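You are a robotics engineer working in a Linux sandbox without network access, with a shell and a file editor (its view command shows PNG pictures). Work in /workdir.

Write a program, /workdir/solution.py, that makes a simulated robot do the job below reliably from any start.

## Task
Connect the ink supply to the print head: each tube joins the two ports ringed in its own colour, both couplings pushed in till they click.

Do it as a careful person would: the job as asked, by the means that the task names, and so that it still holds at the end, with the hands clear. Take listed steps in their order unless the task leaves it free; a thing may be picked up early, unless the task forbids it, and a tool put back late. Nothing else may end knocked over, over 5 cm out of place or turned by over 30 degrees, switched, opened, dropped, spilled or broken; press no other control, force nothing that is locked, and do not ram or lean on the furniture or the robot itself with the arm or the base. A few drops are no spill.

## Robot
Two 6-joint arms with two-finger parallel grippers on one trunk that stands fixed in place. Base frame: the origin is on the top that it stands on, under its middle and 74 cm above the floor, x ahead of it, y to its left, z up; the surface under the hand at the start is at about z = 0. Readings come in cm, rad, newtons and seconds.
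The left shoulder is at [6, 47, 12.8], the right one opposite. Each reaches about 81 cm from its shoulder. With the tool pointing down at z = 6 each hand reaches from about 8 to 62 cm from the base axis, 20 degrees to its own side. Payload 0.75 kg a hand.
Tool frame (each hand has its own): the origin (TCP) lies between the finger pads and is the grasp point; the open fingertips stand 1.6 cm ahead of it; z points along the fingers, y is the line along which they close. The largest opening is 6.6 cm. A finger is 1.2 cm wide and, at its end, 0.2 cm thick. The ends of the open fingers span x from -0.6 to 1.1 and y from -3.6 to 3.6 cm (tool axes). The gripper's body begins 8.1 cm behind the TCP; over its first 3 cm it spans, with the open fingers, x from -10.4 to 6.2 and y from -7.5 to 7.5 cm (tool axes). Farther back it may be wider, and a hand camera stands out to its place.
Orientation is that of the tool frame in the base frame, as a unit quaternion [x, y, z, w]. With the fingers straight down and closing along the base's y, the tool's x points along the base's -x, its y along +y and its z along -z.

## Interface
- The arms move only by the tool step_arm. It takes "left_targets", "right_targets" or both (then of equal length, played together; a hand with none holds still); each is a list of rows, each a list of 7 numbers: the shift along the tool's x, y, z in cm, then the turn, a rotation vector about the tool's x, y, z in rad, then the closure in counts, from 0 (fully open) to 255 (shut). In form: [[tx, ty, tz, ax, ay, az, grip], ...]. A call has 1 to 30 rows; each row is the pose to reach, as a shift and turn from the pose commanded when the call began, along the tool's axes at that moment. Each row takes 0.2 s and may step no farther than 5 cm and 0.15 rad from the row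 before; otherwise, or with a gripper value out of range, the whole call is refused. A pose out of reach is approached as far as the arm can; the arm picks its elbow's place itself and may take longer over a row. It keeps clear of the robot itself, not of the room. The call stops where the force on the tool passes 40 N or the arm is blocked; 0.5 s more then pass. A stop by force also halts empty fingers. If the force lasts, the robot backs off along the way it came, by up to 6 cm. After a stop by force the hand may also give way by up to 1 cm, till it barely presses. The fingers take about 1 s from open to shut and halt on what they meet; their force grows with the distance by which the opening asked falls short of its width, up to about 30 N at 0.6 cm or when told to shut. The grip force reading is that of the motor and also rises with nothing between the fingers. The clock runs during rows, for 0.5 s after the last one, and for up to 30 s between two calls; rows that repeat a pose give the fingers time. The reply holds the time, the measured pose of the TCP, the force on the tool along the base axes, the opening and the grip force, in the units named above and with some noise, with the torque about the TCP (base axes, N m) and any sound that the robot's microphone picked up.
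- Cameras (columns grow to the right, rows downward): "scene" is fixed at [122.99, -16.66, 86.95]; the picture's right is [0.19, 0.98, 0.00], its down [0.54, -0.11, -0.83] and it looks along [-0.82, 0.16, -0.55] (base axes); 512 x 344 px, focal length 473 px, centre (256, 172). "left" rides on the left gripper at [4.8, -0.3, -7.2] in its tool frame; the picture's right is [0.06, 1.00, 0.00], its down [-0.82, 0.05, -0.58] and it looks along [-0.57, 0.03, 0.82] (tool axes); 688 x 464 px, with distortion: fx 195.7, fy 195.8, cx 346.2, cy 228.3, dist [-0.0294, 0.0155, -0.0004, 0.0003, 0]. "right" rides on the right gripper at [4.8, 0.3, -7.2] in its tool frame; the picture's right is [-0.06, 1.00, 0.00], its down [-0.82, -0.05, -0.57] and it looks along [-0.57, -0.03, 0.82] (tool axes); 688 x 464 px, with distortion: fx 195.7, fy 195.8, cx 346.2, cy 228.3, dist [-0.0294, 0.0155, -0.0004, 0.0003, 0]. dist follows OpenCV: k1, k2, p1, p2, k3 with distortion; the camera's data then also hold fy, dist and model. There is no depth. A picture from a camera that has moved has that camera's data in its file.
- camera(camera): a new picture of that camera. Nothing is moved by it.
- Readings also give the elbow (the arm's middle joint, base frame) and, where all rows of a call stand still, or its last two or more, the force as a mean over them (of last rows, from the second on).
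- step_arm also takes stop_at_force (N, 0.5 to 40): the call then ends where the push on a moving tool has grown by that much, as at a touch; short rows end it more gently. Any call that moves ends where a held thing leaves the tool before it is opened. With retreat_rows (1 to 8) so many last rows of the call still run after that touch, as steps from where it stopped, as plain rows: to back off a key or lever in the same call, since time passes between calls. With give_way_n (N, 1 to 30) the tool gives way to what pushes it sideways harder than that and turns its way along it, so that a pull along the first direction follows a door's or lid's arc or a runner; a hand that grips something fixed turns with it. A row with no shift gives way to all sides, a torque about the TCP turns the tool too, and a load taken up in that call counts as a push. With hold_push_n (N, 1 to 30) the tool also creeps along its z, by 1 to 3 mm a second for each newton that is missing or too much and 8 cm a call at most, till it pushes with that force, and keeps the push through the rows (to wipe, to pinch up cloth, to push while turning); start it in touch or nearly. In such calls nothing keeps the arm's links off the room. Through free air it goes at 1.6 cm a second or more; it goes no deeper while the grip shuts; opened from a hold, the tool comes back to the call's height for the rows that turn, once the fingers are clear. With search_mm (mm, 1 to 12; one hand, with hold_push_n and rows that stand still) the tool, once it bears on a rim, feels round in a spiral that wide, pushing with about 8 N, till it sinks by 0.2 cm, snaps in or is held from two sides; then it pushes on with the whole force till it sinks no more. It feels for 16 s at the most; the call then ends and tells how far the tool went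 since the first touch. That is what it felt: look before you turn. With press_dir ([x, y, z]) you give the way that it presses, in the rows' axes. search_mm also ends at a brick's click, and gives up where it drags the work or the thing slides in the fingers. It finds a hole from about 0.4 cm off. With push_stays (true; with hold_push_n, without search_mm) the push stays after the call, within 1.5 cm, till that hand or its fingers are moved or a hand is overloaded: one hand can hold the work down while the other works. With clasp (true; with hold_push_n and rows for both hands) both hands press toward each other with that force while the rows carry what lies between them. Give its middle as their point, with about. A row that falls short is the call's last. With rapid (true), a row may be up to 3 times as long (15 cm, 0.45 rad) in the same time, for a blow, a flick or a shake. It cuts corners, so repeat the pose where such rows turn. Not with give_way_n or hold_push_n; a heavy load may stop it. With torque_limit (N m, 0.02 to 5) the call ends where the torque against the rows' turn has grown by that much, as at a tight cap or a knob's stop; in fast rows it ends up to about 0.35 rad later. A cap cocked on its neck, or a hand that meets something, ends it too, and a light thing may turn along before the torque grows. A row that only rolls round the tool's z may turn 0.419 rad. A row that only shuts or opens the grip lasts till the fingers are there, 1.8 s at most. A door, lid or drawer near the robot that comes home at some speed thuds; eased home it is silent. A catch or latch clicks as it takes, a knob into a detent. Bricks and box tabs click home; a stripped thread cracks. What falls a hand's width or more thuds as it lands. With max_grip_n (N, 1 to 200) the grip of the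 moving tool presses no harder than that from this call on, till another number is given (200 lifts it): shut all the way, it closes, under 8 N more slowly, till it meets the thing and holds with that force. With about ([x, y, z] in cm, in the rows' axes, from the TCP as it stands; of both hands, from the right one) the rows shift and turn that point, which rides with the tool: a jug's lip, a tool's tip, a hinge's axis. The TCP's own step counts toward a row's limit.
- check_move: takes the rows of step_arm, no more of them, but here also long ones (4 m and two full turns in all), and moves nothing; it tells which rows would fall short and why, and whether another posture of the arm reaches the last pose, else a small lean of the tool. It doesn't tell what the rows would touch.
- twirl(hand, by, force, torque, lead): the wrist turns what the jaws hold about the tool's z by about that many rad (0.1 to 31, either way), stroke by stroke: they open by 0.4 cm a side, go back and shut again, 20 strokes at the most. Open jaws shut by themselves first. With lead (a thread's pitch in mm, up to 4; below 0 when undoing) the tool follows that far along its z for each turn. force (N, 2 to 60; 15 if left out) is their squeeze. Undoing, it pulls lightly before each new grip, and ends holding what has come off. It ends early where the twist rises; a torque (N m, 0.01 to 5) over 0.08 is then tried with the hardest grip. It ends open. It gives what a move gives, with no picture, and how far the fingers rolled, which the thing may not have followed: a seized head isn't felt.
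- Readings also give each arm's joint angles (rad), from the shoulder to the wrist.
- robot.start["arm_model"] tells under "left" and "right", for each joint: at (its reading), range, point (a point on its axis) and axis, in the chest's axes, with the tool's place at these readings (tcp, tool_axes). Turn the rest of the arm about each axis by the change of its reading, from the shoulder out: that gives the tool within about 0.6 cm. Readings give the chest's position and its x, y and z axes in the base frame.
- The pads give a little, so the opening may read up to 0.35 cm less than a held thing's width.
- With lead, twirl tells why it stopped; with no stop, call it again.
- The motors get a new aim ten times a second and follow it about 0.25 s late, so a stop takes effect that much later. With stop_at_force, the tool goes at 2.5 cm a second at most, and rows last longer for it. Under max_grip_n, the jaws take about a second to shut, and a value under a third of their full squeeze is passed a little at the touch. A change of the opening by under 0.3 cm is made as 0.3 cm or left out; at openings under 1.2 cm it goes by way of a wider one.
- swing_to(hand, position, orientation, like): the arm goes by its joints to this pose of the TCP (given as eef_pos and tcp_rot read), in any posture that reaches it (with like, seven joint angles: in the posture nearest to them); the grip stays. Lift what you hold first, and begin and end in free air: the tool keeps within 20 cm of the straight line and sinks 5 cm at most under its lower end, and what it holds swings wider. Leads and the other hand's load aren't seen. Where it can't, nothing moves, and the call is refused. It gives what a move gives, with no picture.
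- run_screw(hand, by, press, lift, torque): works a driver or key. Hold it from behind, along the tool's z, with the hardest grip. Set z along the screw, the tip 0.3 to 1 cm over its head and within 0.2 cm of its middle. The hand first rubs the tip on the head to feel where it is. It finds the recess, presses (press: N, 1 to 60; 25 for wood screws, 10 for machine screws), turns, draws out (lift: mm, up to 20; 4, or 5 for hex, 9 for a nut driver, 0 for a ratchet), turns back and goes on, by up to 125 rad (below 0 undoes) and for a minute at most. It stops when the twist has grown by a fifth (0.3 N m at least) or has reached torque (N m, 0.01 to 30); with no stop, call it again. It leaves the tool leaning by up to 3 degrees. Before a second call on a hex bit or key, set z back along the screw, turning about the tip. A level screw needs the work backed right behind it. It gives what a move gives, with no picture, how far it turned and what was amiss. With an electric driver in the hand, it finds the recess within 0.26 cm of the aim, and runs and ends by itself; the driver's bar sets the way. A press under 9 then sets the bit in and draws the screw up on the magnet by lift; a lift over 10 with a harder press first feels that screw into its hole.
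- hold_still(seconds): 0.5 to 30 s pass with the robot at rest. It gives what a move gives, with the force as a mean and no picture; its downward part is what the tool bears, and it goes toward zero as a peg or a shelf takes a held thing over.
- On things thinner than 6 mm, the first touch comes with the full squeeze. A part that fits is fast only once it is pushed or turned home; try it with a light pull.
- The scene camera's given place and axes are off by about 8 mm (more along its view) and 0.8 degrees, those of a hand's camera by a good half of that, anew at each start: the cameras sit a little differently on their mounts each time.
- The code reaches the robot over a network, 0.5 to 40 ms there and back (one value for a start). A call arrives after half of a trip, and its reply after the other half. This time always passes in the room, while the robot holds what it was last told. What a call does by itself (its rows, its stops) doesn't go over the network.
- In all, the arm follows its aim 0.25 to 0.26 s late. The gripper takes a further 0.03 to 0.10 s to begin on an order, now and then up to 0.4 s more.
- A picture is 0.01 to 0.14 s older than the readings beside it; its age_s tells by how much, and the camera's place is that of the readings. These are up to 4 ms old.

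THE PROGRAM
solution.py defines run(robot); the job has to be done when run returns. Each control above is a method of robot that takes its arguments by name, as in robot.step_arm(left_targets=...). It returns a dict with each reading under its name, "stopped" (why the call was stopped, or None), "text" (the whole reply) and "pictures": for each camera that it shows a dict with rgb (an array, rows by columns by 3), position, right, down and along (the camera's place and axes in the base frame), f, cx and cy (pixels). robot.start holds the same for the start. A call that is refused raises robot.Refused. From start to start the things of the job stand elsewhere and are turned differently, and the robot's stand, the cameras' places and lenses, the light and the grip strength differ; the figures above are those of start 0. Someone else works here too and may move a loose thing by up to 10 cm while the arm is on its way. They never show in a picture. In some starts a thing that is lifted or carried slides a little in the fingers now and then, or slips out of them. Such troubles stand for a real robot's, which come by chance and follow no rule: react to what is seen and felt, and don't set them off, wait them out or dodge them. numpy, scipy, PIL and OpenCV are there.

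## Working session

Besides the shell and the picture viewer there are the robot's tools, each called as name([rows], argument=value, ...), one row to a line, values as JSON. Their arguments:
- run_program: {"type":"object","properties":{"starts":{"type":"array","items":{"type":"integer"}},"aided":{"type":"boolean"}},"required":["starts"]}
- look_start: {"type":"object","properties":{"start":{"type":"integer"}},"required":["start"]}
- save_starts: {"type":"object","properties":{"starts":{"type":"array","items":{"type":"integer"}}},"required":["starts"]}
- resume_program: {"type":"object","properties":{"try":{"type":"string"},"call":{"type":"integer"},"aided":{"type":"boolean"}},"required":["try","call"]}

Start 0 reads:
time: 0.0
left_eef_pos: [33.69, 10.42, 25.69]
left_tcp_rot: [0.003, 1.0, 0.007, -0.005]
left_contact_force: [-0.1, 1.3, -0.7]
left_wrist_torque: [-0.03, 0.01, -0.01]
left_opening: 6.59
left_grip_force: 0.1
left_joint angles: [0.923, 0.401, 0.0, 0.915, 0.0, 1.843, 0.916]
left_elbow: [16.41, 33.29, 38.09]
right_eef_pos: [31.78, -15.36, 25.77]
right_tcp_rot: [-0.003, 1.0, -0.005, -0.004]
right_contact_force: [0.6, -0.7, -0.6]
right_wrist_torque: [-0.06, 0.0, 0.04]
right_opening: 6.59
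right_grip_force: 0.2
right_joint angles: [0.888, 0.188, 0.0, 1.227, 0.0, 1.74, 0.881]
right_elbow: [13.2, -38.09, 41.1]
chest position: [0.0, 0.01, 12.81]
chest axes: [[1.0, -0.0004, 0.0], [0.0004, 1.0, 0.0], [0.0, 0.0, 1.0]]
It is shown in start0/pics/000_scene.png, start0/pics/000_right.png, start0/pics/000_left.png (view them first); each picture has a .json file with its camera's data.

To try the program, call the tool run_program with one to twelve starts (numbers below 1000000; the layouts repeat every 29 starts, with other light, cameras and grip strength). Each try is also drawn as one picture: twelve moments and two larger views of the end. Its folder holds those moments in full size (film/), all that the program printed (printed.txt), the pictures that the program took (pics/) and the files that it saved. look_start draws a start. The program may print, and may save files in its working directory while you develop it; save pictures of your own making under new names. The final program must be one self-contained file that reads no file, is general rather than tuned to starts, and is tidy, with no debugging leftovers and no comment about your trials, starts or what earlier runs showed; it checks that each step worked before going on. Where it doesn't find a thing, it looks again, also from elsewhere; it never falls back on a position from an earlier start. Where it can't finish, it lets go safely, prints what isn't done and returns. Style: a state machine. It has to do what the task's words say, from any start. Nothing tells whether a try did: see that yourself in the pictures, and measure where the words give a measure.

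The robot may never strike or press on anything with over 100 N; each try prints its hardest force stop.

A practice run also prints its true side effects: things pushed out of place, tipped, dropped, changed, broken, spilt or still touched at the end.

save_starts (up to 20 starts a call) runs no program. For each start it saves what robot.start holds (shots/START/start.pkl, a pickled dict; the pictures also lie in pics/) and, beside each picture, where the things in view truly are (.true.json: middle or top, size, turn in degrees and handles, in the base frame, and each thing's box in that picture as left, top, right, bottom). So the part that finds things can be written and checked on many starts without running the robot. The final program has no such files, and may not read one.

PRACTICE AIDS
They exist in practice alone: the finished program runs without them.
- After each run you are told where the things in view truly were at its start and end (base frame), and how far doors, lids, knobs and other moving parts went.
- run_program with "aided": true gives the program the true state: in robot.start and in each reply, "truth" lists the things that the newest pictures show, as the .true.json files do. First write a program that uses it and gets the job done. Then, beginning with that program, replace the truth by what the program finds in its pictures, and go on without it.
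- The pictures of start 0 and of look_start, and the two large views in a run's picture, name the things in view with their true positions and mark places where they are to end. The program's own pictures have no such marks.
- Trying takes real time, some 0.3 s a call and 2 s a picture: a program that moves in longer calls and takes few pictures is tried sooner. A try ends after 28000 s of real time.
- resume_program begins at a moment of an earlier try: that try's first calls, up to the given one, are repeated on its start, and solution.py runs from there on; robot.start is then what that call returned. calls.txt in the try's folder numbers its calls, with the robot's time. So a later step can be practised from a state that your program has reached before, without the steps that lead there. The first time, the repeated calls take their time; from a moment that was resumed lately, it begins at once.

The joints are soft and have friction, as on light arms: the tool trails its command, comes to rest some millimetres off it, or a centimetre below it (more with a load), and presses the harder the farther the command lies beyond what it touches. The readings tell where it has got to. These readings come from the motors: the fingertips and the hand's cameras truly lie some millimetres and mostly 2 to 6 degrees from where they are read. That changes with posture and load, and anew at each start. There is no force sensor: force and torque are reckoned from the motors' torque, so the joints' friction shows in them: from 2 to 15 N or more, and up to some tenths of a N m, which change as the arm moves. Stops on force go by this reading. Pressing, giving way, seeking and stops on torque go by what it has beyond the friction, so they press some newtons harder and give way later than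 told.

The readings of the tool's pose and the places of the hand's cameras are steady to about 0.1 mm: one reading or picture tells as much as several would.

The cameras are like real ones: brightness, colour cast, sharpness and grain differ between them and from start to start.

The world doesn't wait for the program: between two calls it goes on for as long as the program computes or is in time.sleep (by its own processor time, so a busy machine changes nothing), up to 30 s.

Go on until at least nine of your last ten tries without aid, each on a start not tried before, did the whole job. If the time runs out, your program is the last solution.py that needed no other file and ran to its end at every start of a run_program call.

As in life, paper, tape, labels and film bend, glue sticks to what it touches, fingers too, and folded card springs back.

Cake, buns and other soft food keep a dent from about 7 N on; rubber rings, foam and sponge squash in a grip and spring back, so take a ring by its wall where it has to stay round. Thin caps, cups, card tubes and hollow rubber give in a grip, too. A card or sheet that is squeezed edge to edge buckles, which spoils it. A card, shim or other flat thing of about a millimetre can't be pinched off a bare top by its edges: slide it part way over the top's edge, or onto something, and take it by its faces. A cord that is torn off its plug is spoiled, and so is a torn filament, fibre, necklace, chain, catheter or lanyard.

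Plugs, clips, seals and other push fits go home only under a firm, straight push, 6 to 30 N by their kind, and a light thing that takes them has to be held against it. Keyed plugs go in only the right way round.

```bash
cd /workdir; ls -laR . | head -50; cat start0/pics/*.json; nproc; python3 -V; pip list 2>/dev/null
```

```text
.:
total 16
drwxr-xr-x  4 agent agent 4096 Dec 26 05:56 .
drwxr-xr-x 22 root  root  4096 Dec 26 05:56 ..
drwxr-xr-x  2 agent agent 4096 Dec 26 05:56 pics
drwxr-xr-x  3 agent agent 4096 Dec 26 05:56 start0

./pics:
total 8
drwxr-xr-x 2 agent agent 4096 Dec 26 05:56 .
drwxr-xr-x 4 agent agent 4096 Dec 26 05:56 ..

./start0:
total 12
drwxr-xr-x 3 agent agent 4096 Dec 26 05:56 .
drwxr-xr-x 4 agent agent 4096 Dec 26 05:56 ..
drwxr-xr-x 2 agent agent 4096 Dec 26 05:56 pics

./start0/pics:
total 1204
drwxr-xr-x 2 agent agent   4096 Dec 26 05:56 .
drwxr-xr-x 3 agent agent   4096 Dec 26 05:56 ..
-rw-r--r-- 1 agent agent    273 Jan  1  1970 000_left.json
-rw-r--r-- 1 agent agent 455118 Jan  1  1970 000_left.png
-rw-r--r-- 1 agent agent    277 Jan  1  1970 000_right.json
-rw-r--r-- 1 agent agent 473483 Jan  1  1970 000_right.png
-rw-r--r-- 1 agent agent    195 Jan  1  1970 000_scene.json
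-rw-r--r-- 1 agent agent 278479 Jan  1  1970 000_scene.png
{"position": [28.99, 9.98, 32.92], "right": [-0.0532, 0.9985, 0.0147], "down": [0.8221, 0.0355, 0.5683], "along": [0.5669, 0.0423, -0.8227], "f": 195.7, "cx": 346.2, "cy": 228.3, "fy": 195.8, "dist": [-0.0294, 0.0155, -0.0004, 0.0003, 0], "model": "radial", "age_s": 0.097}{"position": [27.22, -14.93, 32.94], "right": [0.0543, 0.9985, -0.0118], "down": [0.8215, -0.0379, 0.5689], "along": [0.5676, -0.0406, -0.8223], "f": 195.7, "cx": 346.2, "cy": 228.3, "fy": 195.8, "dist": [-0.0294, 0.0155, -0.0004, 0.0003, 0], "model": "radial", "age_s": 0.088}{"position": [122.99, -16.66, 86.95], "right": [0.1902, 0.9817, 0.0], "down": [0.5444, -0.1055, -0.8322], "along": [-0.817, 0.1583, -0.5545], "f": 472.6, "cx": 256.0, "cy": 172.0, "age_s": 0.102}2
Python 3.13.15
```

View /workdir/start0/pics/000_scene.png

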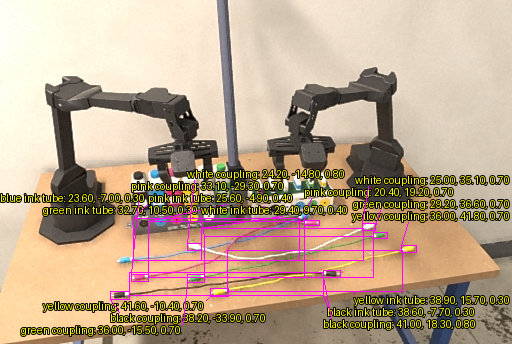

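View /workdir/start0/pics/000_left.png

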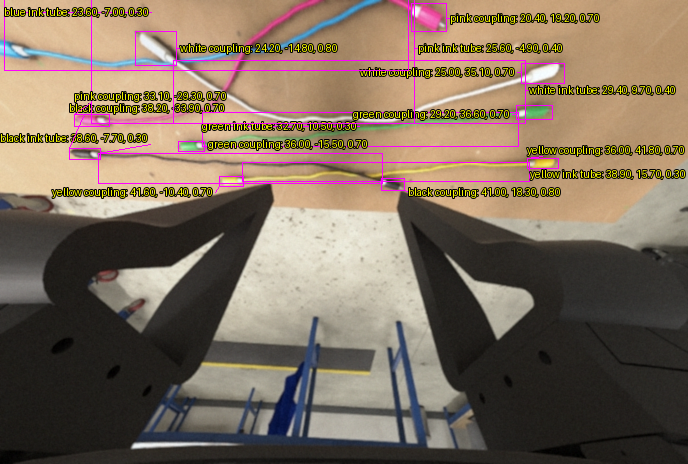

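View /workdir/start0/pics/000_right.png

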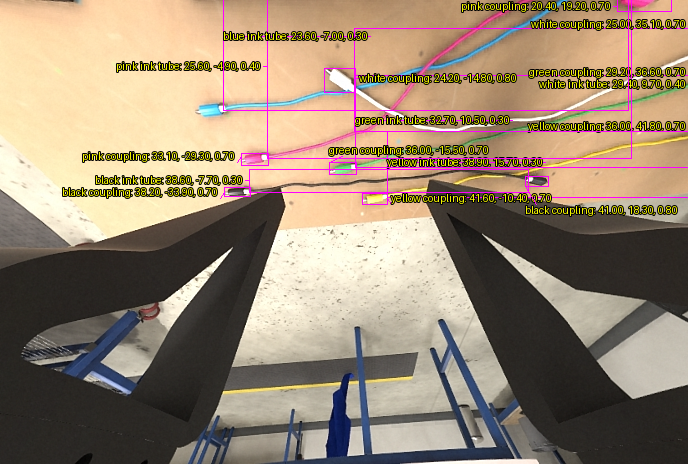

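save_starts(starts=[0,1,2,3,4,5,6,7,8,9,10,11,12,13,14,15,16,17,18,19])

```text
shots/0: start.pkl, pics/000_scene.true.json, pics/000_right.true.json, pics/000_left.true.json
shots/1: start.pkl, pics/000_scene.true.json, pics/000_right.true.json, pics/000_left.true.json
shots/2: start.pkl, pics/000_scene.true.json, pics/000_right.true.json, pics/000_left.true.json
shots/3: start.pkl, pics/000_scene.true.json, pics/000_right.true.json, pics/000_left.true.json
shots/4: start.pkl, pics/000_scene.true.json, pics/000_right.true.json, pics/000_left.true.json
shots/5: start.pkl, pics/000_scene.true.json, pics/000_right.true.json, pics/000_left.true.json
shots/6: start.pkl, pics/000_scene.true.json, pics/000_right.true.json, pics/000_left.true.json
shots/7: start.pkl, pics/000_scene.true.json, pics/000_right.true.json, pics/000_left.true.json
shots/8: start.pkl, pics/000_scene.true.json, pics/000_right.true.json, pics/000_left.true.json
shots/9: start.pkl, pics/000_scene.true.json, pics/000_right.true.json, pics/000_left.true.json
shots/10: start.pkl, pics/000_scene.true.json, pics/000_right.true.json, pics/000_left.true.json
shots/11: start.pkl, pics/000_scene.true.json, pics/000_right.true.json, pics/000_left.true.json
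shots/12: start.pkl, pics/000_scene.true.json, pics/000_right.true.json, pics/000_left.true.json
shots/13: start.pkl, pics/000_scene.true.json, pics/000_right.true.json, pics/000_left.true.json
shots/14: start.pkl, pics/000_scene.true.json, pics/000_right.true.json, pics/000_left.true.json
shots/15: start.pkl, pics/000_scene.true.json, pics/000_right.true.json, pics/000_left.true.json
shots/16: start.pkl, pics/000_scene.true.json, pics/000_right.true.json, pics/000_left.true.json
shots/17: start.pkl, pics/000_scene.true.json, pics/000_right.true.json, pics/000_left.true.json
shots/18: start.pkl, pics/000_scene.true.json, pics/000_right.true.json, pics/000_left.true.json
shots/19: start.pkl, pics/000_scene.true.json, pics/000_right.true.json, pics/000_left.true.json
```

save_starts(starts=[20,21,22,23,24,25,26,27,28])

```text
shots/20: start.pkl, pics/000_scene.true.json, pics/000_right.true.json, pics/000_left.true.json
shots/21: start.pkl, pics/000_scene.true.json, pics/000_right.true.json, pics/000_left.true.json
shots/22: start.pkl, pics/000_scene.true.json, pics/000_right.true.json, pics/000_left.true.json
shots/23: start.pkl, pics/000_scene.true.json, pics/000_right.true.json, pics/000_left.true.json
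shots/24: start.pkl, pics/000_scene.true.json, pics/000_right.true.json, pics/000_left.true.json
shots/25: start.pkl, pics/000_scene.true.json, pics/000_right.true.json, pics/000_left.true.json
shots/26: start.pkl, pics/000_scene.true.json, pics/000_right.true.json, pics/000_left.true.json
shots/27: start.pkl, pics/000_scene.true.json, pics/000_right.true.json, pics/000_left.true.json
shots/28: start.pkl, pics/000_scene.true.json, pics/000_right.true.json, pics/000_left.true.json
```

```bash
cd /workdir; ls -R shots/0; cat shots/0/pics/000_scene.true.json; python3 -c "
import pickle
d=pickle.load(open('shots/0/start.pkl','rb'))
for k,v in d.items():
    if k=='pictures':
        for c,p in v.items(): print(c,{a:(b if a!='rgb' else b.shape) for a,b in p.items()})
    else: print(k,v)
"
```

```text
shots/0:
pics
start.pkl

shots/0/pics:
000_left.json
000_left.png
000_left.true.json
000_right.json
000_right.png
000_right.true.json
000_scene.json
000_scene.png
000_scene.true.json
{"time_s": 0.0, "things": [{"name": "yellow ink tube", "centre": [38.9, 15.7, 0.3], "corners": [[41.4, -8.4, 0.7], [41.4, -8.4, 0.7], [36.2, 39.8, 0.7], [36.2, 39.8, 0.7]], "top_z": 0.7, "box": [227, 250, 402, 291]}, {"name": "yellow coupling", "centre": [41.6, -10.4, 0.7], "size": [1.4, 1.4, 4.4], "yaw": -171.0, "tilt": 90, "foot_top_z": [0.0, 1.4], "box": [210, 288, 228, 296]}, {"name": "yellow coupling", "centre": [36.0, 41.8, 0.7], "size": [1.4, 1.4, 4.4], "yaw": 5.0, "tilt": 90, "foot_top_z": [0.0, 1.4], "box": [401, 245, 416, 252]}, {"name": "black ink tube", "centre": [38.6, -7.7, 0.3], "corners": [[38.2, -31.9, 0.7], [40.4, 16.3, 0.8], [40.4, 16.3, 0.8], [38.2, -31.9, 0.7]], "top_z": 0.8, "box": [129, 272, 323, 295]}, {"name": "black coupling", "centre": [38.2, -33.9, 0.7], "size": [1.4, 1.4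, 4.4], "yaw": -1.0, "tilt": 90, "foot_top_z": [0.0, 1.4], "box": [110, 291, 129, 299]}, {"name": "black coupling", "centre": [41.0, 18.3, 0.8], "size": [1.4, 1.4, 4.4], "yaw": 143.0, "tilt": 88, "foot_top_z": [-0.1, 1.6], "box": [323, 270, 340, 277]}, {"name": "green ink tube", "centre": [32.7, 10.5, 0.3], "corners": [[35.7, -13.5, 0.7], [35.7, -13.5, 0.7], [29.4, 34.5, 0.7], [29.4, 34.5, 0.7]], "top_z": 0.7, "box": [204, 236, 373, 277]}, {"name": "green coupling", "centre": [36.0, -15.5, 0.7], "size": [1.4, 1.4, 4.4], "yaw": -173.0, "tilt": 90, "foot_top_z": [0.0, 1.4], "box": [187, 274, 204, 282]}, {"name": "green coupling", "centre": [29.2, 36.6, 0.7], "size": [1.4, 1.4, 4.4], "yaw": -172.0, "tilt": 90, "foot_top_z": [0.0, 1.4], "box": [373, 232, 387, 238]}, {"name": "pink ink tube", "centre": [25.6, -4.9, 0.4], "corners": [[33.0, -27.2, 0.7], [33.0, -27.2, 0.7], [19.8, 17.3, 0.7], [19.8, 17.3, 0.7]], "top_z": 0.7, "box": [148, 221, 304, 277]}, {"name": "pink coupling", "centre": [33.1, -29.3, 0.7], "size": [1.4, 1.4, 4.4], "yaw": -177.0, "tilt": 90, "foot_top_z": [-0.1, 1.5], "box": [131, 274, 148, 281]}, {"name": "pink coupling", "centre": [20.4, 19.2, 0.7], "size": [1.4, 1.4, 4.4], "yaw": -19.0, "tilt": 90, "foot_top_z": [-0.1, 1.5], "box": [304, 220, 319, 225]}, {"name": "white ink tube", "centre": [29.4, 9.7, 0.4], "corners": [[25.4, -13.1, 0.8], [25.4, -13.1, 0.8], [25.6, 33.1, 0.7], [25.6, 33.1, 0.7]], "top_z": 0.8, "box": [201, 228, 363, 260]}, {"name": "white coupling", "centre": [24.2, -14.8, 0.8], "size": [1.4, 1.4, 4.4], "yaw": 108.0, "tilt": 87, "foot_top_z": [-0.1, 1.6], "box": [187, 243, 201, 250]}, {"name": "white coupling", "centre": [25.0, 35.1, 0.7], "size": [1.4, 1.4, 4.4], "yaw": 16.0, "tilt": 90, "foot_top_z": [0.0, 1.4], "box": [362, 223, 375,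 230]}, {"name": "blue ink tube", "centre": [23.6, -7.0, 0.3], "corners": [[26.2, -31.0, 0.7], [26.2, -31.0, 0.7], [17.8, 16.4, 0.9], [17.8, 16.4, 0.9]], "top_z": 0.9, "box": [133, 218, 299, 260]}]}stopped None
text time: 0.0
left_eef_pos: [33.69, 10.42, 25.69]
left_tcp_rot: [0.003, 1.0, 0.007, -0.005]
left_contact_force: [-0.1, 1.3, -0.7]
left_wrist_torque: [-0.03, 0.01, -0.01]
left_opening: 6.59
left_grip_force: 0.1
left_joint angles: [0.923, 0.401, 0.0, 0.915, 0.0, 1.843, 0.916]
left_elbow: [16.41, 33.29, 38.09]
right_eef_pos: [31.78, -15.36, 25.77]
right_tcp_rot: [-0.003, 1.0, -0.005, -0.004]
right_contact_force: [0.6, -0.7, -0.6]
right_wrist_torque: [-0.06, 0.0, 0.04]
right_opening: 6.59
right_grip_force: 0.2
right_joint angles: [0.888, 0.188, 0.0, 1.227, 0.0, 1.74, 0.881]
right_elbow: [13.2, -38.09, 41.1]
chest position: [0.0, 0.01, 12.81]
chest axes: [[1.0, -0.0004, 0.0], [0.0004, 1.0, 0.0], [0.0, 0.0, 1.0]]
time 0.0
left_eef_pos [33.69, 10.42, 25.69]
left_tcp_rot [0.003, 1.0, 0.007, -0.005]
left_contact_force [-0.1, 1.3, -0.7]
left_wrist_torque [-0.03, 0.01, -0.01]
left_opening 6.59
left_grip_force 0.1
left_joint angles [0.923, 0.401, 0.0, 0.915, 0.0, 1.843, 0.916]
left_elbow [16.41, 33.29, 38.09]
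right_eef_pos [31.78, -15.36, 25.77]
right_tcp_rot [-0.003, 1.0, -0.005, -0.004]
right_contact_force [0.6, -0.7, -0.6]
right_wrist_torque [-0.06, 0.0, 0.04]
right_opening 6.59
right_grip_force 0.2
right_joint angles [0.888, 0.188, 0.0, 1.227, 0.0, 1.74, 0.881]
right_elbow [13.2, -38.09, 41.1]
chest position [0.0, 0.01, 12.81]
chest axes [[1.0, -0.0004, 0.0], [0.0004, 1.0, 0.0], [0.0, 0.0, 1.0]]
scene {'position': array([122.99, -16.66,  86.95]), 'right': array([0.1902, 0.9817, 0.    ]), 'down': array([ 0.5444, -0.1055, -0.8322]), 'along': array([-0.817 ,  0.1583, -0.5545]), 'f': 472.6, 'cx': 256.0, 'cy': 172.0, 'age_s': 0.102, 'rgb': (344, 512, 3)}
right {'position': array([ 27.22, -14.93,  32.94]), 'right': array([ 0.0543,  0.9985, -0.0118]), 'down': array([ 0.8215, -0.0379,  0.5689]), 'along': array([ 0.5676, -0.0406, -0.8223]), 'f': 195.7, 'cx': 346.2, 'cy': 228.3, 'fy': 195.8, 'dist': array([-0.0294,  0.0155, -0.0004,  0.0003,  0.    ]), 'model': 'radial', 'age_s': 0.088, 'rgb': (464, 688, 3)}
left {'position': array([28.99,  9.98, 32.92]), 'right': array([-0.0532,  0.9985,  0.0147]), 'down': array([0.8221, 0.0355, 0.5683]), 'along': array([ 0.5669,  0.0423, -0.8227]), 'f': 195.7, 'cx': 346.2, 'cy': 228.3, 'fy': 195.8, 'dist': array([-0.0294,  0.0155, -0.0004,  0.0003,  0.    ]), 'model': 'radial', 'age_s': 0.097, 'rgb': (464, 688, 3)}
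arm_model {'left': {'at': [0.92293, 0.4009, 0.0, 0.91525, 0.00017, 1.84324, 0.91595], 'range': [[-3.05433, 3.05433], [-1.81514, 1.22173], [0.0, 0.0], [0.03491, 3.10669], [-3.05433, 3.05433], [-1.8326, 2.19911], [-3.05433, 3.05433]], 'point': [[6.0, 47.0, -4.8], [6.0, 47.0, 0.0], [6.0, 47.0, 0.0], [16.38, 33.29, 25.3], [28.06, 17.86, 30.34], [33.9, 10.14, 32.86], [33.78, 10.29, 22.38]], 'axis': [[0.0, 0.0, -1.0], [0.7974, 0.6035, 0.0], [0.0, 0.0, 0.0], [0.7974, 0.6035, 0.0], [-0.584, 0.7717, -0.2519], [0.7974, 0.6034, -0.0002], [0.0109, -0.0141, 0.9998]], 'slides': [False, False, False, False, False, False, False], 'tcp': [33.69, 10.42, 12.88], 'tool_axes': [[-0.9999, 0.0061, 0.0102], [0.0063, 0.9999, 0.014], [-0.0101, 0.0141, -0.9999]]}, 'right': {'at': [0.8875, 0.18919, 0.0, 1.22784, 0.00035, 1.73957, 0.88087], 'range': [[-3.05433, 3.05433], [-1.81514, 1.22173], [0.0, 0.0], [0.03491, 3.10669], [-3.05433, 3.05433], [-1.8326, 2.19911], [-3.05433, 3.05433]], 'point': [[6.0, -47.0, -4.8], [6.0, -47.0, 0.0], [6.0, -47.0, 0.0], [13.25, -38.09, 28.35], [25.73, -22.76, 31.42], [31.97, -15.1, 32.95], [31.87, -15.22, 22.48]], 'axis': [[0.0, 0.0, 1.0], [-0.7755, 0.6313, 0.0], [0.0, 0.0, 0.0], [-0.7755, 0.6313, 0.0], [0.6238, 0.7664, 0.1533], [-0.7756, 0.6313, 0.0004], [-0.0096, -0.0113, -0.9999]], 'slides': [False, False, False, False, False, False, False], 'tcp': [31.78, -15.32, 12.98], 'tool_axes': [[-0.9999, -0.006, 0.0089], [-0.0061, 0.9999, -0.0112], [-0.0088, -0.0113, -0.9999]]}}
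```

```bash
cd /workdir; mkdir -p v; python3 -c "
from PIL import Image
import numpy as np
im=Image.open('shots/0/pics/000_scene.png'); im.crop((90,130,440,320)).resize((1750,950),Image.BICUBIC).save('v/a.png')
ims=[Image.open(f'shots/{i}/pics/000_scene.png') for i in range(12)]
W=Image.new('RGB',(512*3,344*4))
for i,m in enumerate(ims): W.paste(m,(512*(i%3),344*(i//3)))
W.save('v/b.png')
"
```

```text
(no output)
```

View /workdir/v/a.png

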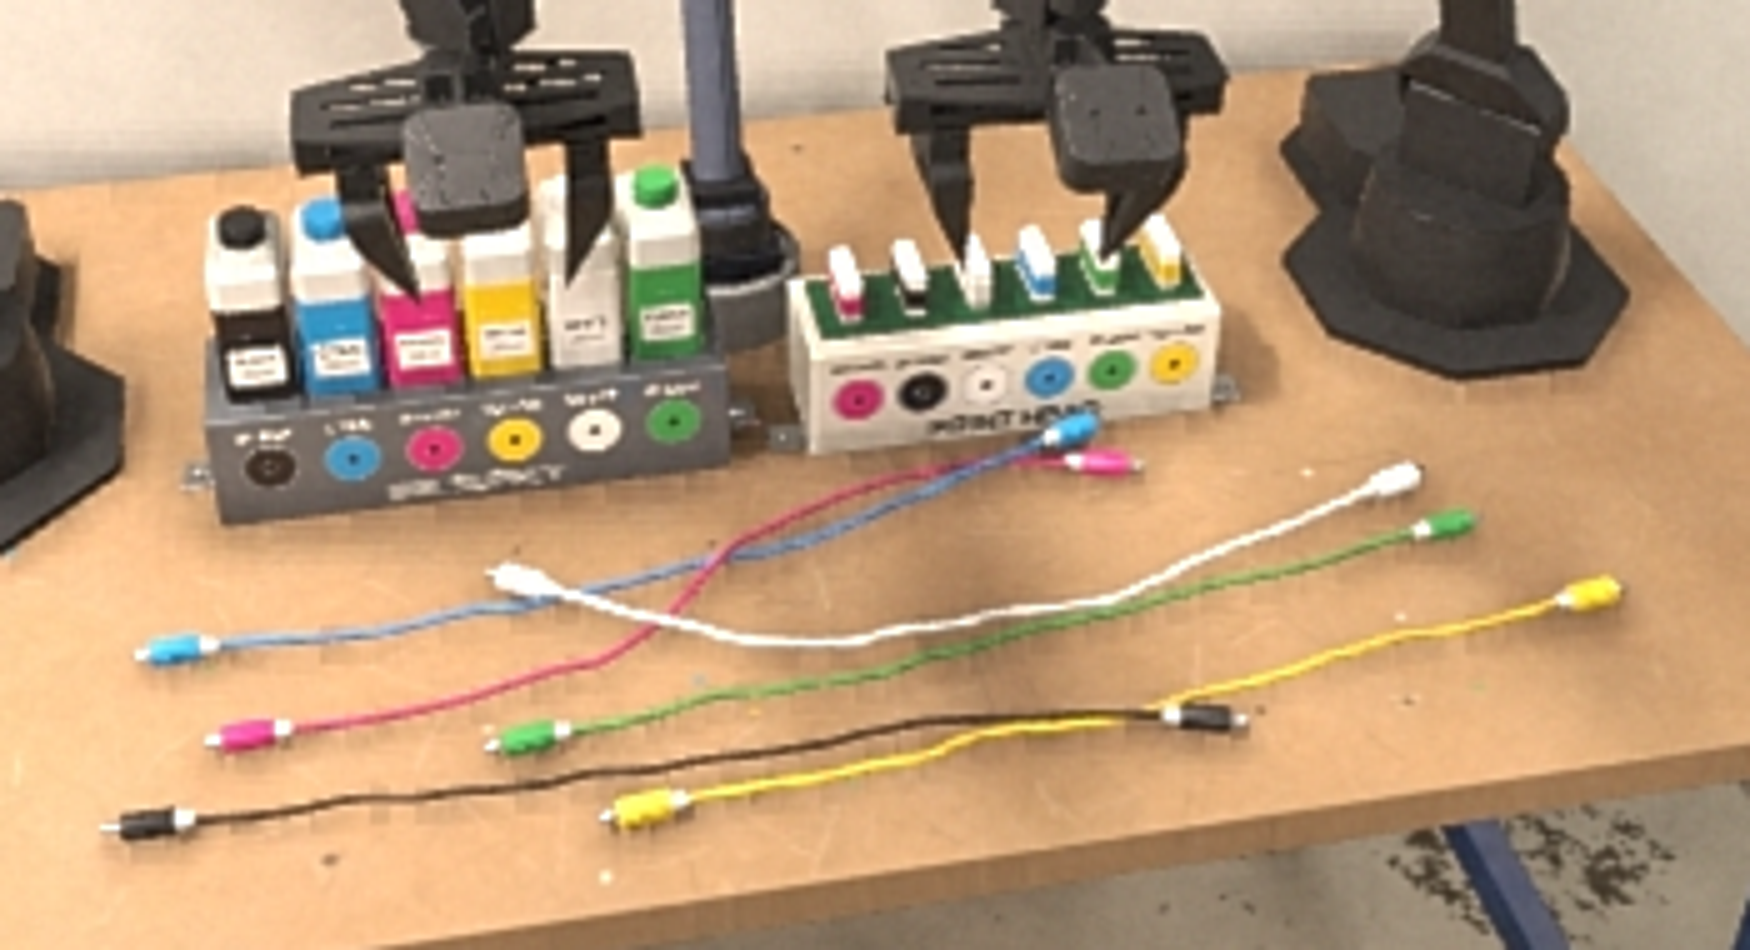

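View /workdir/v/b.png

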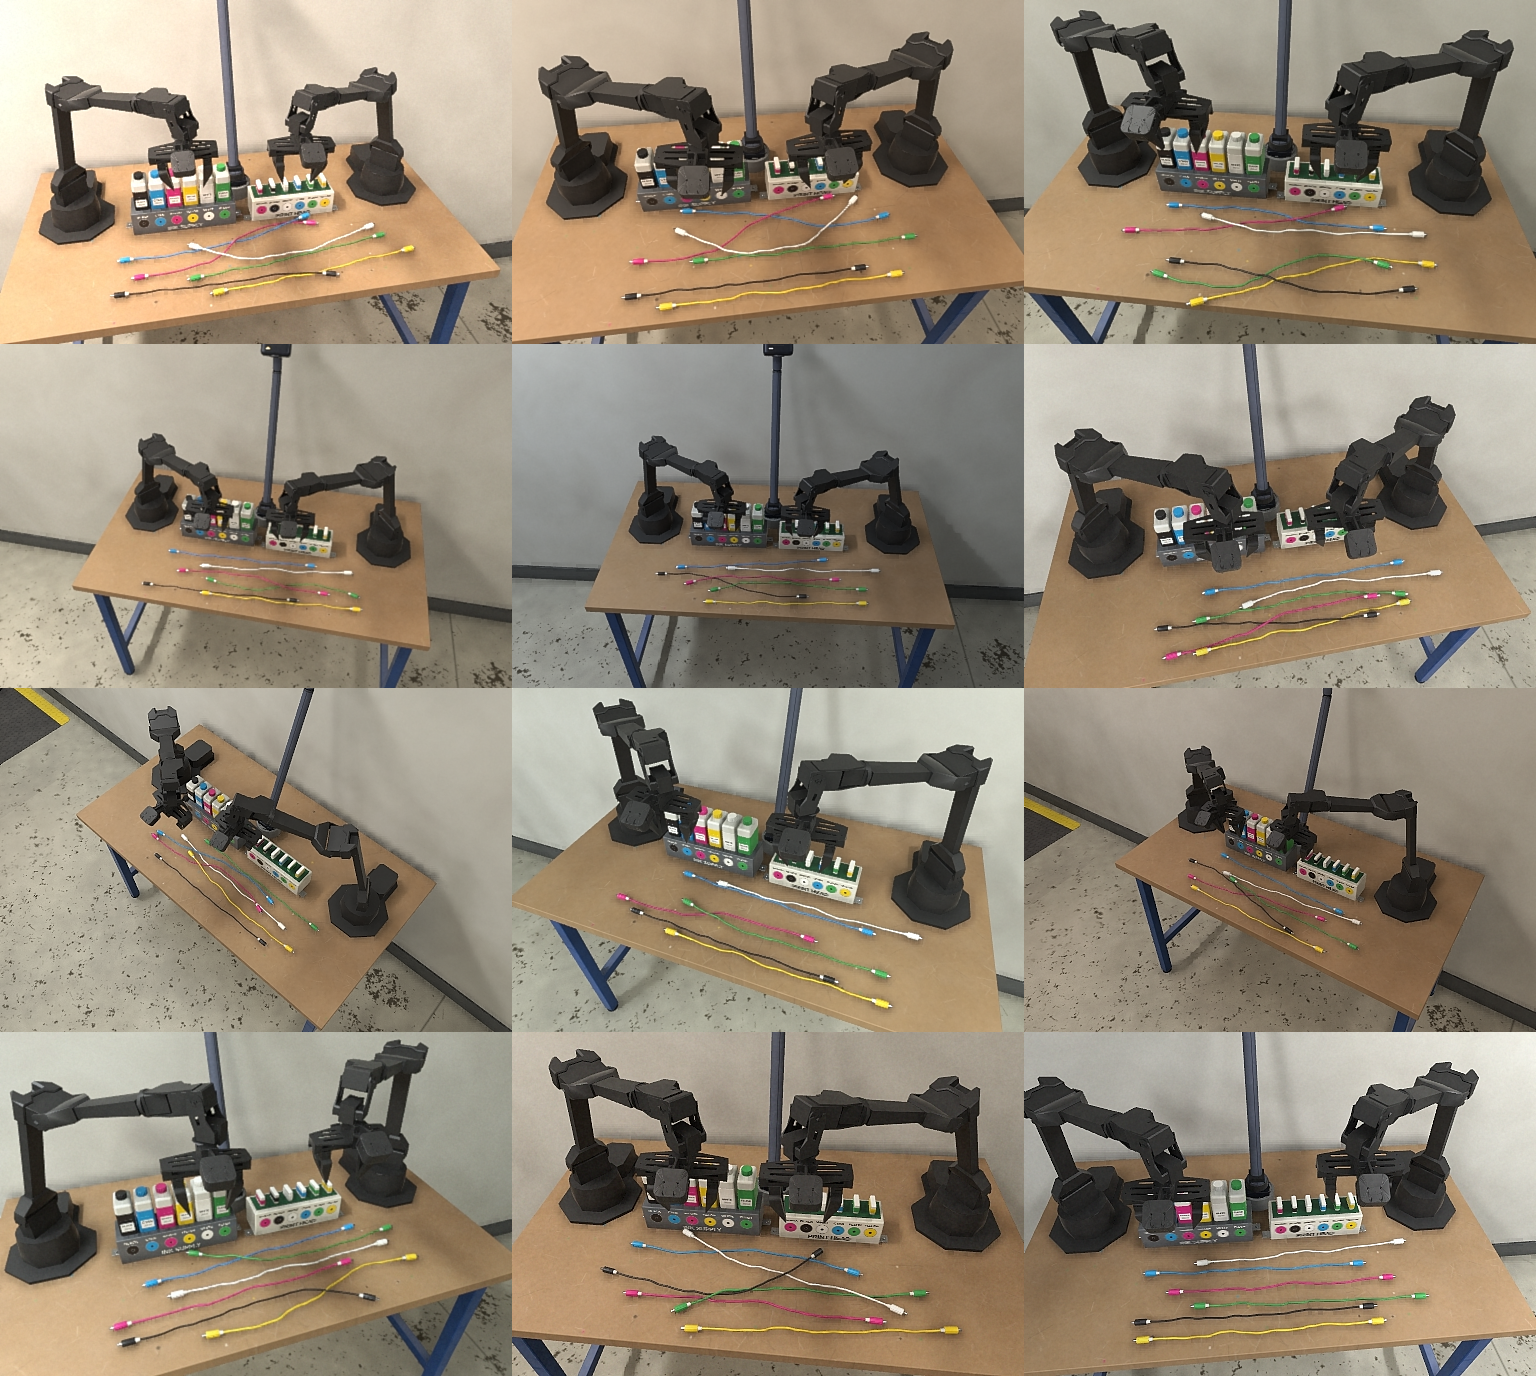

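```bash
cd /workdir; python3 -c "
import json,pickle
for s in range(29):
    names={}
    print('---',s)
    d=pickle.load(open(f'shots/{s}/start.pkl','rb'))
    print(d['left_eef_pos'],d['right_eef_pos'],d['chest position'] if 'chest position' in d else '', d['arm_model']['left']['point'][1],d['arm_model']['right']['point'][1], d['pictures']['scene']['position'],d['pictures']['scene']['f'],d['pictures']['left']['f'],d['pictures']['left']['rgb'].shape)
    seen=set()
    for c in ['scene','left','right']:
        for t in json.load(open(f'shots/{s}/pics/000_{c}.true.json'))['things']:
            k=(t['name'],tuple(t['centre']) if 'centre' in t else None)
            if k in seen: continue
            seen.add(k)
            if 'coupling' in t['name']: names.setdefault(t['name'].split()[0],[]).append(t['centre'])
            elif 'tube' not in t['name']: print(t)
    print({k:v for k,v in names.items()})
"
```

```text
--- 0
[33.69, 10.42, 25.69] [31.78, -15.36, 25.77] [0.0, 0.01, 12.81] [6.0, 47.0, 0.0] [6.0, -47.0, 0.0] [122.99 -16.66  86.95] 472.6 195.7 (464, 688, 3)
{'yellow': [[41.6, -10.4, 0.7], [36.0, 41.8, 0.7]], 'black': [[38.2, -33.9, 0.7], [41.0, 18.3, 0.8]], 'green': [[36.0, -15.5, 0.7], [29.2, 36.6, 0.7]], 'pink': [[33.1, -29.3, 0.7], [20.4, 19.2, 0.7]], 'white': [[24.2, -14.8, 0.8], [25.0, 35.1, 0.7]]}
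--- 1
[32.94, 12.51, 25.74] [33.33, -11.56, 25.74] [0.01, -0.01, 12.79] [6.0, 47.0, 0.0] [6.0, -47.0, 0.0] [83.49 -5.68 80.5 ] 379.8 195.7 (464, 688, 3)
{'yellow': [[43.6, -23.2, 0.7], [42.1, 29.4, 0.7]], 'black': [[40.4, -31.0, 0.7], [39.5, 21.6, 0.7]], 'green': [[33.1, -16.1, 0.7], [32.5, 36.4, 0.7]], 'pink': [[31.5, -30.3, 0.7], [17.1, 19.1, 0.7]], 'white': [[24.1, -20.7, 0.7], [19.1, 25.7, 0.7]]}
--- 2
[31.97, 14.91, 25.72] [31.28, -16.35, 29.38] [-0.0, 0.02, 12.81] [6.0, 47.0, 0.0] [6.0, -47.0, 0.0] [86.06  8.56 76.57] 386.6 195.7 (464, 688, 3)
{'yellow': [[46.9, -12.6, 0.7], [32.4, 37.0, 0.7]], 'black': [[37.6, -20.2, 0.7], [39.3, 31.8, 0.7]], 'green': [[41.2, -22.7, 0.7], [33.7, 26.9, 0.7]], 'pink': [[30.2, -33.6, 0.7], [17.5, 17.1, 0.7]], 'white': [[23.9, -16.1, 0.7], [24.0, 36.2, 0.7]]}
--- 3
[32.53, 13.7, 25.72] [33.06, -12.32, 25.71] [-0.0, -0.02, 12.81] [6.0, 47.0, 0.0] [6.0, -47.0, 0.0] [136.26  23.44 136.52] 472.6 195.7 (464, 688, 3)
{'yellow': [[41.2, -14.1, 0.7], [37.7, 38.3, 0.7]], 'black': [[41.4, -35.8, 0.7], [38.2, 16.6, 0.7]], 'green': [[35.1, -13.9, 0.7], [32.0, 37.3, 0.7]], 'pink': [[33.0, -25.3, 0.7], [33.2, 26.8, 0.7]], 'white': [[29.3, -17.6, 0.7], [22.2, 34.5, 0.7]]}
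--- 4
[33.48, 10.95, 25.69] [32.22, -14.46, 25.72] [-0.0, -0.0, 12.8] [6.0, 47.0, 0.0] [6.0, -47.0, 0.0] [140.37   5.99 130.25] 472.6 195.7 (464, 688, 3)
{'yellow': [[42.9, -20.0, 0.7], [40.6, 32.5, 0.7]], 'black': [[31.4, -39.2, 0.7], [38.7, 12.1, 0.7]], 'green': [[37.5, -19.0, 0.7], [34.4, 32.9, 0.7]], 'pink': [[34.9, -28.2, 0.7], [30.5, 23.7, 0.7]], 'white': [[27.3, -14.1, 0.7], [25.4, 38.4, 0.7]]}
--- 5
[33.36, 11.41, 25.7] [33.3, -11.71, 25.69] [0.01, 0.02, 12.79] [6.0, 47.0, 0.0] [6.0, -47.0, 0.0] [76.58 -8.77 87.69] 369.2 195.7 (464, 688, 3)
{'yellow': [[42.0, -21.4, 0.7], [38.6, 31.0, 0.7]], 'black': [[34.5, -30.6, 0.7], [40.4, 21.6, 0.7]], 'green': [[33.9, -21.2, 0.7], [36.1, 30.9, 0.7]], 'pink': [[41.8, -28.4, 0.7], [35.3, 23.5, 0.7]], 'white': [[31.9, -9.2, 0.7], [31.8, 42.9, 0.7]]}
--- 6
[27.08, 10.06, 29.66] [32.41, -13.84, 25.71] [0.01, 0.01, 12.79] [6.0, 47.0, 0.0] [6.0, -47.0, 0.0] [ 85.86  67.71 154.08] 472.6 195.7 (464, 688, 3)
{'yellow': [[29.3, -13.9, 0.8], [33.7, 38.2, 0.7]], 'black': [[38.4, -22.5, 0.7], [37.9, 30.0, 0.7]], 'green': [[21.2, -12.9, 0.7], [21.7, 39.6, 0.7]], 'pink': [[33.1, -30.2, 0.7], [29.3, 20.7, 0.7]], 'white': [[25.8, -21.3, 0.7], [29.0, 31.1, 0.7]]}
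--- 7
[31.58, 15.9, 25.77] [32.39, -13.93, 25.74] [0.02, 0.01, 12.8] [6.0, 47.0, 0.0] [6.0, -47.0, 0.0] [85.94 25.9  76.43] 365.5 195.7 (464, 688, 3)
{'yellow': [[41.3, -14.5, 0.7], [42.1, 38.1, 0.7]], 'black': [[38.6, -26.5, 0.7], [40.4, 26.1, 0.7]], 'green': [[31.2, -15.3, 0.7], [34.9, 37.0, 0.7]], 'pink': [[35.6, -33.0, 0.7], [31.3, 18.9, 0.7]], 'white': [[21.6, -9.2, 0.7], [21.5, 43.4, 0.7]]}
--- 8
[31.65, 15.57, 25.81] [34.6, -7.29, 25.93] [-0.01, -0.0, 12.81] [6.0, 47.0, 0.0] [6.0, -47.0, 0.0] [128.45  74.2  121.48] 472.6 195.7 (464, 688, 3)
{'yellow': [[41.6, -20.4, 0.7], [42.1, 32.1, 0.7]], 'black': [[30.4, -31.4, 0.7], [40.6, 19.6, 0.7]], 'green': [[30.5, -11.3, 0.7], [35.2, 40.8, 0.7]], 'pink': [[37.7, -25.6, 0.7], [30.2, 26.2, 0.7]], 'white': [[29.1, -15.4, 0.7], [25.1, 37.0, 0.7]]}
--- 9
[31.59, 15.65, 25.77] [33.13, -12.15, 25.73] [0.0, -0.0, 12.81] [6.0, 47.0, 0.0] [6.0, -47.0, 0.0] [ 88.73 -20.83  67.8 ] 389.8 195.7 (464, 688, 3)
{'yellow': [[42.1, -14.7, 0.7], [35.7, 36.4, 0.7]], 'black': [[38.8, -30.8, 0.7], [43.6, 20.1, 0.7]], 'green': [[18.0, -13.8, 0.7], [24.1, 37.1, 0.7]], 'pink': [[34.4, -32.1, 0.7], [32.2, 20.5, 0.7]], 'white': [[29.8, -19.8, 0.7], [28.9, 32.7, 0.7]]}
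--- 10
[34.02, 9.24, 25.66] [32.82, -12.87, 25.67] [-0.01, -0.0, 12.8] [6.0, 47.0, 0.0] [6.0, -47.0, 0.0] [88.94  7.74 78.77] 424.4 195.7 (464, 688, 3)
{'yellow': [[43.4, -12.9, 0.7], [38.6, 39.5, 0.7]], 'black': [[30.6, -35.2, 0.7], [20.6, 12.4, 0.7]], 'green': [[38.8, -16.2, 0.7], [30.1, 34.6, 0.7]], 'pink': [[36.2, -27.8, 0.7], [37.9, 24.6, 0.7]], 'white': [[17.3, -19.9, 0.7], [34.8, 29.2, 0.8]]}
--- 11
[30.81, 17.26, 29.51] [31.15, -16.58, 25.75] [-0.02, 0.02, 12.79] [6.0, 47.0, 0.0] [6.0, -47.0, 0.0] [81.6  -1.   81.81] 385.2 195.7 (464, 688, 3)
{'yellow': [[42.2, -27.2, 0.7], [42.2, 25.3, 0.7]], 'black': [[37.9, -28.4, 0.7], [38.3, 24.2, 0.7]], 'green': [[34.8, -15.3, 0.7], [36.7, 37.2, 0.7]], 'pink': [[30.6, -21.6, 0.7], [30.8, 30.9, 0.7]], 'white': [[22.5, -15.4, 0.7], [19.9, 37.1, 0.7]]}
--- 12
[26.63, 11.19, 28.89] [32.47, -13.84, 25.75] [0.01, -0.02, 12.79] [6.0, 47.0, 0.0] [6.0, -47.0, 0.0] [139.02  24.62 128.64] 472.6 195.7 (464, 688, 3)
{'yellow': [[42.8, -18.4, 0.7], [40.6, 34.2, 0.7]], 'black': [[42.5, -28.6, 0.7], [39.7, 23.8, 0.7]], 'green': [[18.6, -15.0, 0.8], [27.9, 36.5, 0.7]], 'pink': [[37.0, -32.3, 0.7], [32.7, 20.1, 0.7]], 'white': [[17.2, -20.9, 0.7], [18.2, 30.9, 0.7]]}
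--- 13
[31.9, 15.1, 25.75] [31.61, -15.75, 28.16] [-0.02, -0.01, 12.8] [6.0, 47.0, 0.0] [6.0, -47.0, 0.0] [ 82.68 -31.93  73.75] 379.4 195.7 (464, 688, 3)
{'yellow': [[41.1, -21.7, 0.7], [43.6, 30.8, 0.7]], 'black': [[35.3, -34.5, 0.7], [37.8, 18.0, 0.7]], 'green': [[33.5, -17.9, 0.7], [31.6, 34.6, 0.7]], 'pink': [[19.2, -17.7, 0.7], [22.0, 34.8, 0.7]], 'white': [[20.1, -26.8, 0.7], [31.0, 24.5, 0.7]]}
--- 14
[30.73, 17.47, 25.76] [26.1, -12.4, 30.02] [-0.0, 0.0, 12.8] [6.0, 47.0, 0.0] [6.0, -47.0, 0.0] [145.05  16.2  122.08] 472.6 195.7 (464, 688, 3)
{'yellow': [[42.9, -22.8, 0.7], [38.6, 29.6, 0.7]], 'black': [[36.0, -30.9, 0.7], [35.3, 21.5, 0.7]], 'green': [[32.8, -12.8, 0.7], [29.9, 39.4, 0.7]], 'pink': [[30.2, -30.9, 0.7], [30.4, 21.6, 0.7]], 'white': [[20.7, -17.2, 0.7], [19.2, 35.4, 0.7]]}
--- 15
[26.98, 10.25, 29.29] [31.99, -14.87, 25.74] [-0.0, 0.0, 12.77] [6.0, 47.0, 0.0] [6.0, -47.0, 0.0] [114.35  20.69  99.64] 472.6 195.7 (464, 688, 3)
{'yellow': [[43.7, -13.6, 0.7], [41.0, 38.9, 0.7]], 'black': [[38.4, -26.0, 0.7], [39.3, 26.5, 0.7]], 'green': [[34.6, -21.2, 0.7], [33.7, 31.3, 0.7]], 'pink': [[16.9, -21.9, 0.7], [24.7, 29.0, 0.7]], 'white': [[24.7, -15.6, 0.7], [21.6, 36.1, 0.7]]}
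--- 16
[31.8, 15.3, 25.73] [27.34, -9.18, 29.64] [0.01, -0.01, 12.79] [6.0, 47.0, 0.0] [6.0, -47.0, 0.0] [ 87.28 -47.72 113.23] 470.0 195.7 (464, 688, 3)
{'yellow': [[43.1, -18.1, 0.7], [37.7, 34.2, 0.7]], 'black': [[36.4, -35.3, 0.7], [38.0, 17.2, 0.7]], 'green': [[35.7, -22.3, 0.7], [31.7, 30.1, 0.7]], 'pink': [[24.5, -38.5, 0.7], [22.3, 14.0, 0.7]], 'white': [[26.6, -9.7, 0.7], [27.7, 42.8, 0.7]]}
--- 17
[31.73, 15.46, 25.76] [26.76, -10.7, 29.79] [-0.01, -0.01, 12.81] [6.0, 47.0, 0.0] [6.0, -47.0, 0.0] [ 84.89 -37.08  61.81] 372.5 195.7 (464, 688, 3)
{'yellow': [[43.7, -21.8, 0.7], [38.1, 30.5, 0.7]], 'black': [[34.8, -31.7, 0.7], [37.3, 20.8, 0.7]], 'green': [[34.1, -24.2, 0.7], [34.7, 28.4, 0.7]], 'pink': [[24.5, -35.7, 0.7], [22.4, 16.9, 0.7]], 'white': [[20.4, -17.3, 0.7], [15.7, 35.0, 0.7]]}
--- 18
[33.8, 24.6, 25.83] [34.48, -7.62, 25.67] [0.0, 0.01, 12.79] [6.0, 47.0, 0.0] [6.0, -47.0, 0.0] [86.06 -6.42 79.91] 399.6 195.7 (464, 688, 3)
{'yellow': [[41.6, -13.5, 0.7], [39.6, 39.0, 0.7]], 'black': [[35.4, -26.0, 0.7], [38.7, 26.4, 0.7]], 'green': [[34.0, -9.0, 0.7], [36.4, 43.4, 0.7]], 'pink': [[24.5, -32.2, 0.7], [18.8, 20.1, 0.7]], 'white': [[29.9, -18.9, 0.7], [30.3, 33.7, 0.7]]}
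--- 19
[30.08, 18.6, 25.81] [28.03, -6.97, 29.82] [-0.01, 0.01, 12.82] [6.0, 47.0, 0.0] [6.0, -47.0, 0.0] [87.66 21.4  66.57] 380.0 195.7 (464, 688, 3)
{'yellow': [[41.6, -24.1, 0.7], [42.0, 28.5, 0.7]], 'black': [[38.1, -25.5, 0.7], [36.8, 27.1, 0.7]], 'green': [[34.1, -17.0, 0.7], [34.4, 35.5, 0.7]], 'pink': [[25.0, -30.9, 0.7], [30.9, 21.3, 0.7]], 'white': [[19.4, -14.7, 0.7], [19.7, 37.9, 0.7]]}
--- 20
[32.12, 14.68, 25.78] [32.06, -14.76, 25.74] [-0.0, -0.01, 12.8] [6.0, 47.0, 0.0] [6.0, -47.0, 0.0] [ 80.29 -44.45  67.04] 354.3 195.7 (464, 688, 3)
{'yellow': [[42.7, -24.8, 0.7], [42.5, 27.8, 0.7]], 'black': [[37.9, -34.9, 0.7], [39.4, 17.6, 0.7]], 'green': [[17.6, -16.8, 0.7], [37.8, 31.4, 0.7]], 'pink': [[28.3, -35.4, 0.7], [37.4, 15.7, 0.7]], 'white': [[27.1, -12.8, 0.7], [33.7, 39.3, 0.7]]}
--- 21
[31.38, 16.16, 25.78] [32.56, -13.43, 25.72] [0.01, -0.01, 12.79] [6.0, 47.0, 0.0] [6.0, -47.0, 0.0] [ 89.11 -13.36  76.99] 381.6 195.7 (464, 688, 3)
{'yellow': [[44.2, -26.3, 0.7], [44.5, 26.2, 0.7]], 'black': [[40.4, -30.7, 0.7], [39.4, 21.9, 0.7]], 'green': [[34.9, -15.7, 0.7], [24.5, 35.7, 0.7]], 'pink': [[29.4, -37.0, 0.7], [30.4, 15.5, 0.7]], 'white': [[28.8, -14.8, 1.2], [39.0, 36.3, 0.7]]}
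--- 22
[33.76, 10.16, 25.71] [32.89, -12.74, 25.74] [-0.01, 0.0, 12.79] [6.0, 47.0, 0.0] [6.0, -47.0, 0.0] [83.82 38.04 63.72] 366.5 195.7 (464, 688, 3)
{'yellow': [[43.8, -27.3, 0.7], [44.4, 25.3, 0.7]], 'black': [[37.4, -27.8, 0.7], [35.3, 22.9, 0.7]], 'green': [[37.7, -19.5, 0.7], [39.3, 30.1, 0.7]], 'pink': [[33.2, -28.1, 0.7], [29.7, 24.2, 0.7]], 'white': [[23.6, -17.8, 0.7], [20.3, 34.3, 0.7]]}
--- 23
[31.67, 15.69, 25.78] [32.12, -14.55, 27.98] [-0.0, 0.01, 12.79] [6.0, 47.0, 0.0] [6.0, -47.0, 0.0] [88.85  5.84 79.79] 404.6 195.7 (464, 688, 3)
{'yellow': [[43.9, -18.0, 0.7], [43.7, 34.5, 0.7]], 'black': [[41.6, -27.8, 0.7], [39.0, 24.7, 0.7]], 'green': [[34.0, -19.2, 0.7], [35.9, 33.3, 0.7]], 'pink': [[24.8, -37.0, 0.7], [30.3, 15.2, 0.7]], 'white': [[23.6, -18.9, 0.7], [22.6, 33.1, 0.7]]}
--- 24
[33.18, 12.01, 25.69] [32.17, -14.58, 25.82] [0.01, -0.0, 12.79] [6.0, 47.0, 0.0] [6.0, -47.0, 0.0] [87.38 18.47 79.05] 384.7 195.7 (464, 688, 3)
{'yellow': [[43.1, -13.2, 0.7], [39.9, 39.2, 0.7]], 'black': [[36.2, -34.2, 0.7], [38.9, 18.3, 0.7]], 'green': [[38.1, -25.3, 0.8], [36.0, 27.1, 0.7]], 'pink': [[30.3, -28.2, 0.7], [30.4, 24.4, 0.7]], 'white': [[27.2, -26.1, 0.7], [27.1, 26.4, 0.7]]}
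--- 25
[32.05, 14.78, 25.75] [33.1, -12.13, 25.73] [-0.0, -0.0, 12.8] [6.0, 47.0, 0.0] [6.0, -47.0, 0.0] [ 84.01 -27.36  82.23] 349.4 195.7 (464, 688, 3)
{'yellow': [[41.0, -14.8, 0.7], [41.8, 37.7, 0.7]], 'black': [[46.1, -28.3, 0.7], [40.4, 23.8, 0.7]], 'green': [[34.8, -19.2, 0.7], [35.4, 33.4, 0.7]], 'pink': [[26.7, -38.1, 0.7], [21.6, 14.0, 0.7]], 'white': [[28.2, -16.0, 0.7], [21.9, 36.1, 0.7]]}
--- 26
[34.18, 8.6, 25.68] [30.95, -16.9, 25.76] [0.01, -0.0, 12.8] [6.0, 47.0, 0.0] [6.0, -47.0, 0.0] [ 95.07 -30.15 113.72] 472.6 195.7 (464, 688, 3)
{'yellow': [[41.9, -18.9, 0.7], [40.0, 33.6, 0.7]], 'black': [[34.3, -32.2, 0.7], [37.0, 20.3, 0.7]], 'green': [[36.2, -26.1, 0.7], [39.0, 26.4, 0.7]], 'pink': [[28.8, -30.4, 0.7], [29.2, 21.8, 0.8]], 'white': [[26.7, -10.2, 0.7], [36.5, 41.4, 0.7]]}
--- 27
[33.36, 11.48, 25.76] [31.2, -16.43, 25.82] [-0.0, 0.02, 12.81] [6.0, 47.0, 0.0] [6.0, -47.0, 0.0] [ 84.23 -24.41  78.93] 371.3 195.7 (464, 688, 3)
{'yellow': [[44.5, -22.5, 0.7], [44.6, 30.0, 0.7]], 'black': [[28.9, -40.2, 0.7], [40.7, 10.1, 0.7]], 'green': [[35.3, -22.0, 0.7], [39.4, 29.7, 0.7]], 'pink': [[29.1, -28.8, 0.7], [31.4, 23.7, 0.7]], 'white': [[18.6, -14.1, 0.7], [32.4, 36.6, 0.7]]}
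--- 28
[30.78, 17.39, 28.6] [34.13, -9.03, 25.66] [-0.01, -0.01, 12.79] [6.0, 47.0, 0.0] [6.0, -47.0, 0.0] [ 9.112e+01 -4.000e-02  7.377e+01] 399.8 195.7 (464, 688, 3)
{'yellow': [[42.6, -17.3, 0.7], [44.0, 35.3, 0.7]], 'black': [[40.9, -31.4, 0.7], [40.2, 21.2, 0.7]], 'green': [[37.0, -11.4, 0.7], [32.9, 40.8, 0.7]], 'pink': [[32.2, -33.6, 0.7], [38.1, 17.4, 0.7]], 'white': [[28.5, -12.6, 0.7], [27.3, 39.9, 0.7]]}
```

```bash
cd /workdir; python3 -c "
from PIL import Image
ims=[Image.open(f'shots/{i}/pics/000_scene.png') for i in range(12,29)]
print([m.size for m in ims])
W=Image.new('RGB',(512*4,344*5))
for i,m in enumerate(ims): W.paste(m,(512*(i%4),344*(i//4)))
W.save('v/b.png')
"
```

```text
[(512, 344), (512, 344), (512, 344), (512, 344), (512, 344), (512, 344), (512, 344), (512, 344), (512, 344), (512, 344), (512, 344), (512, 344), (512, 344), (512, 344), (512, 344), (512, 344), (512, 344)]
```

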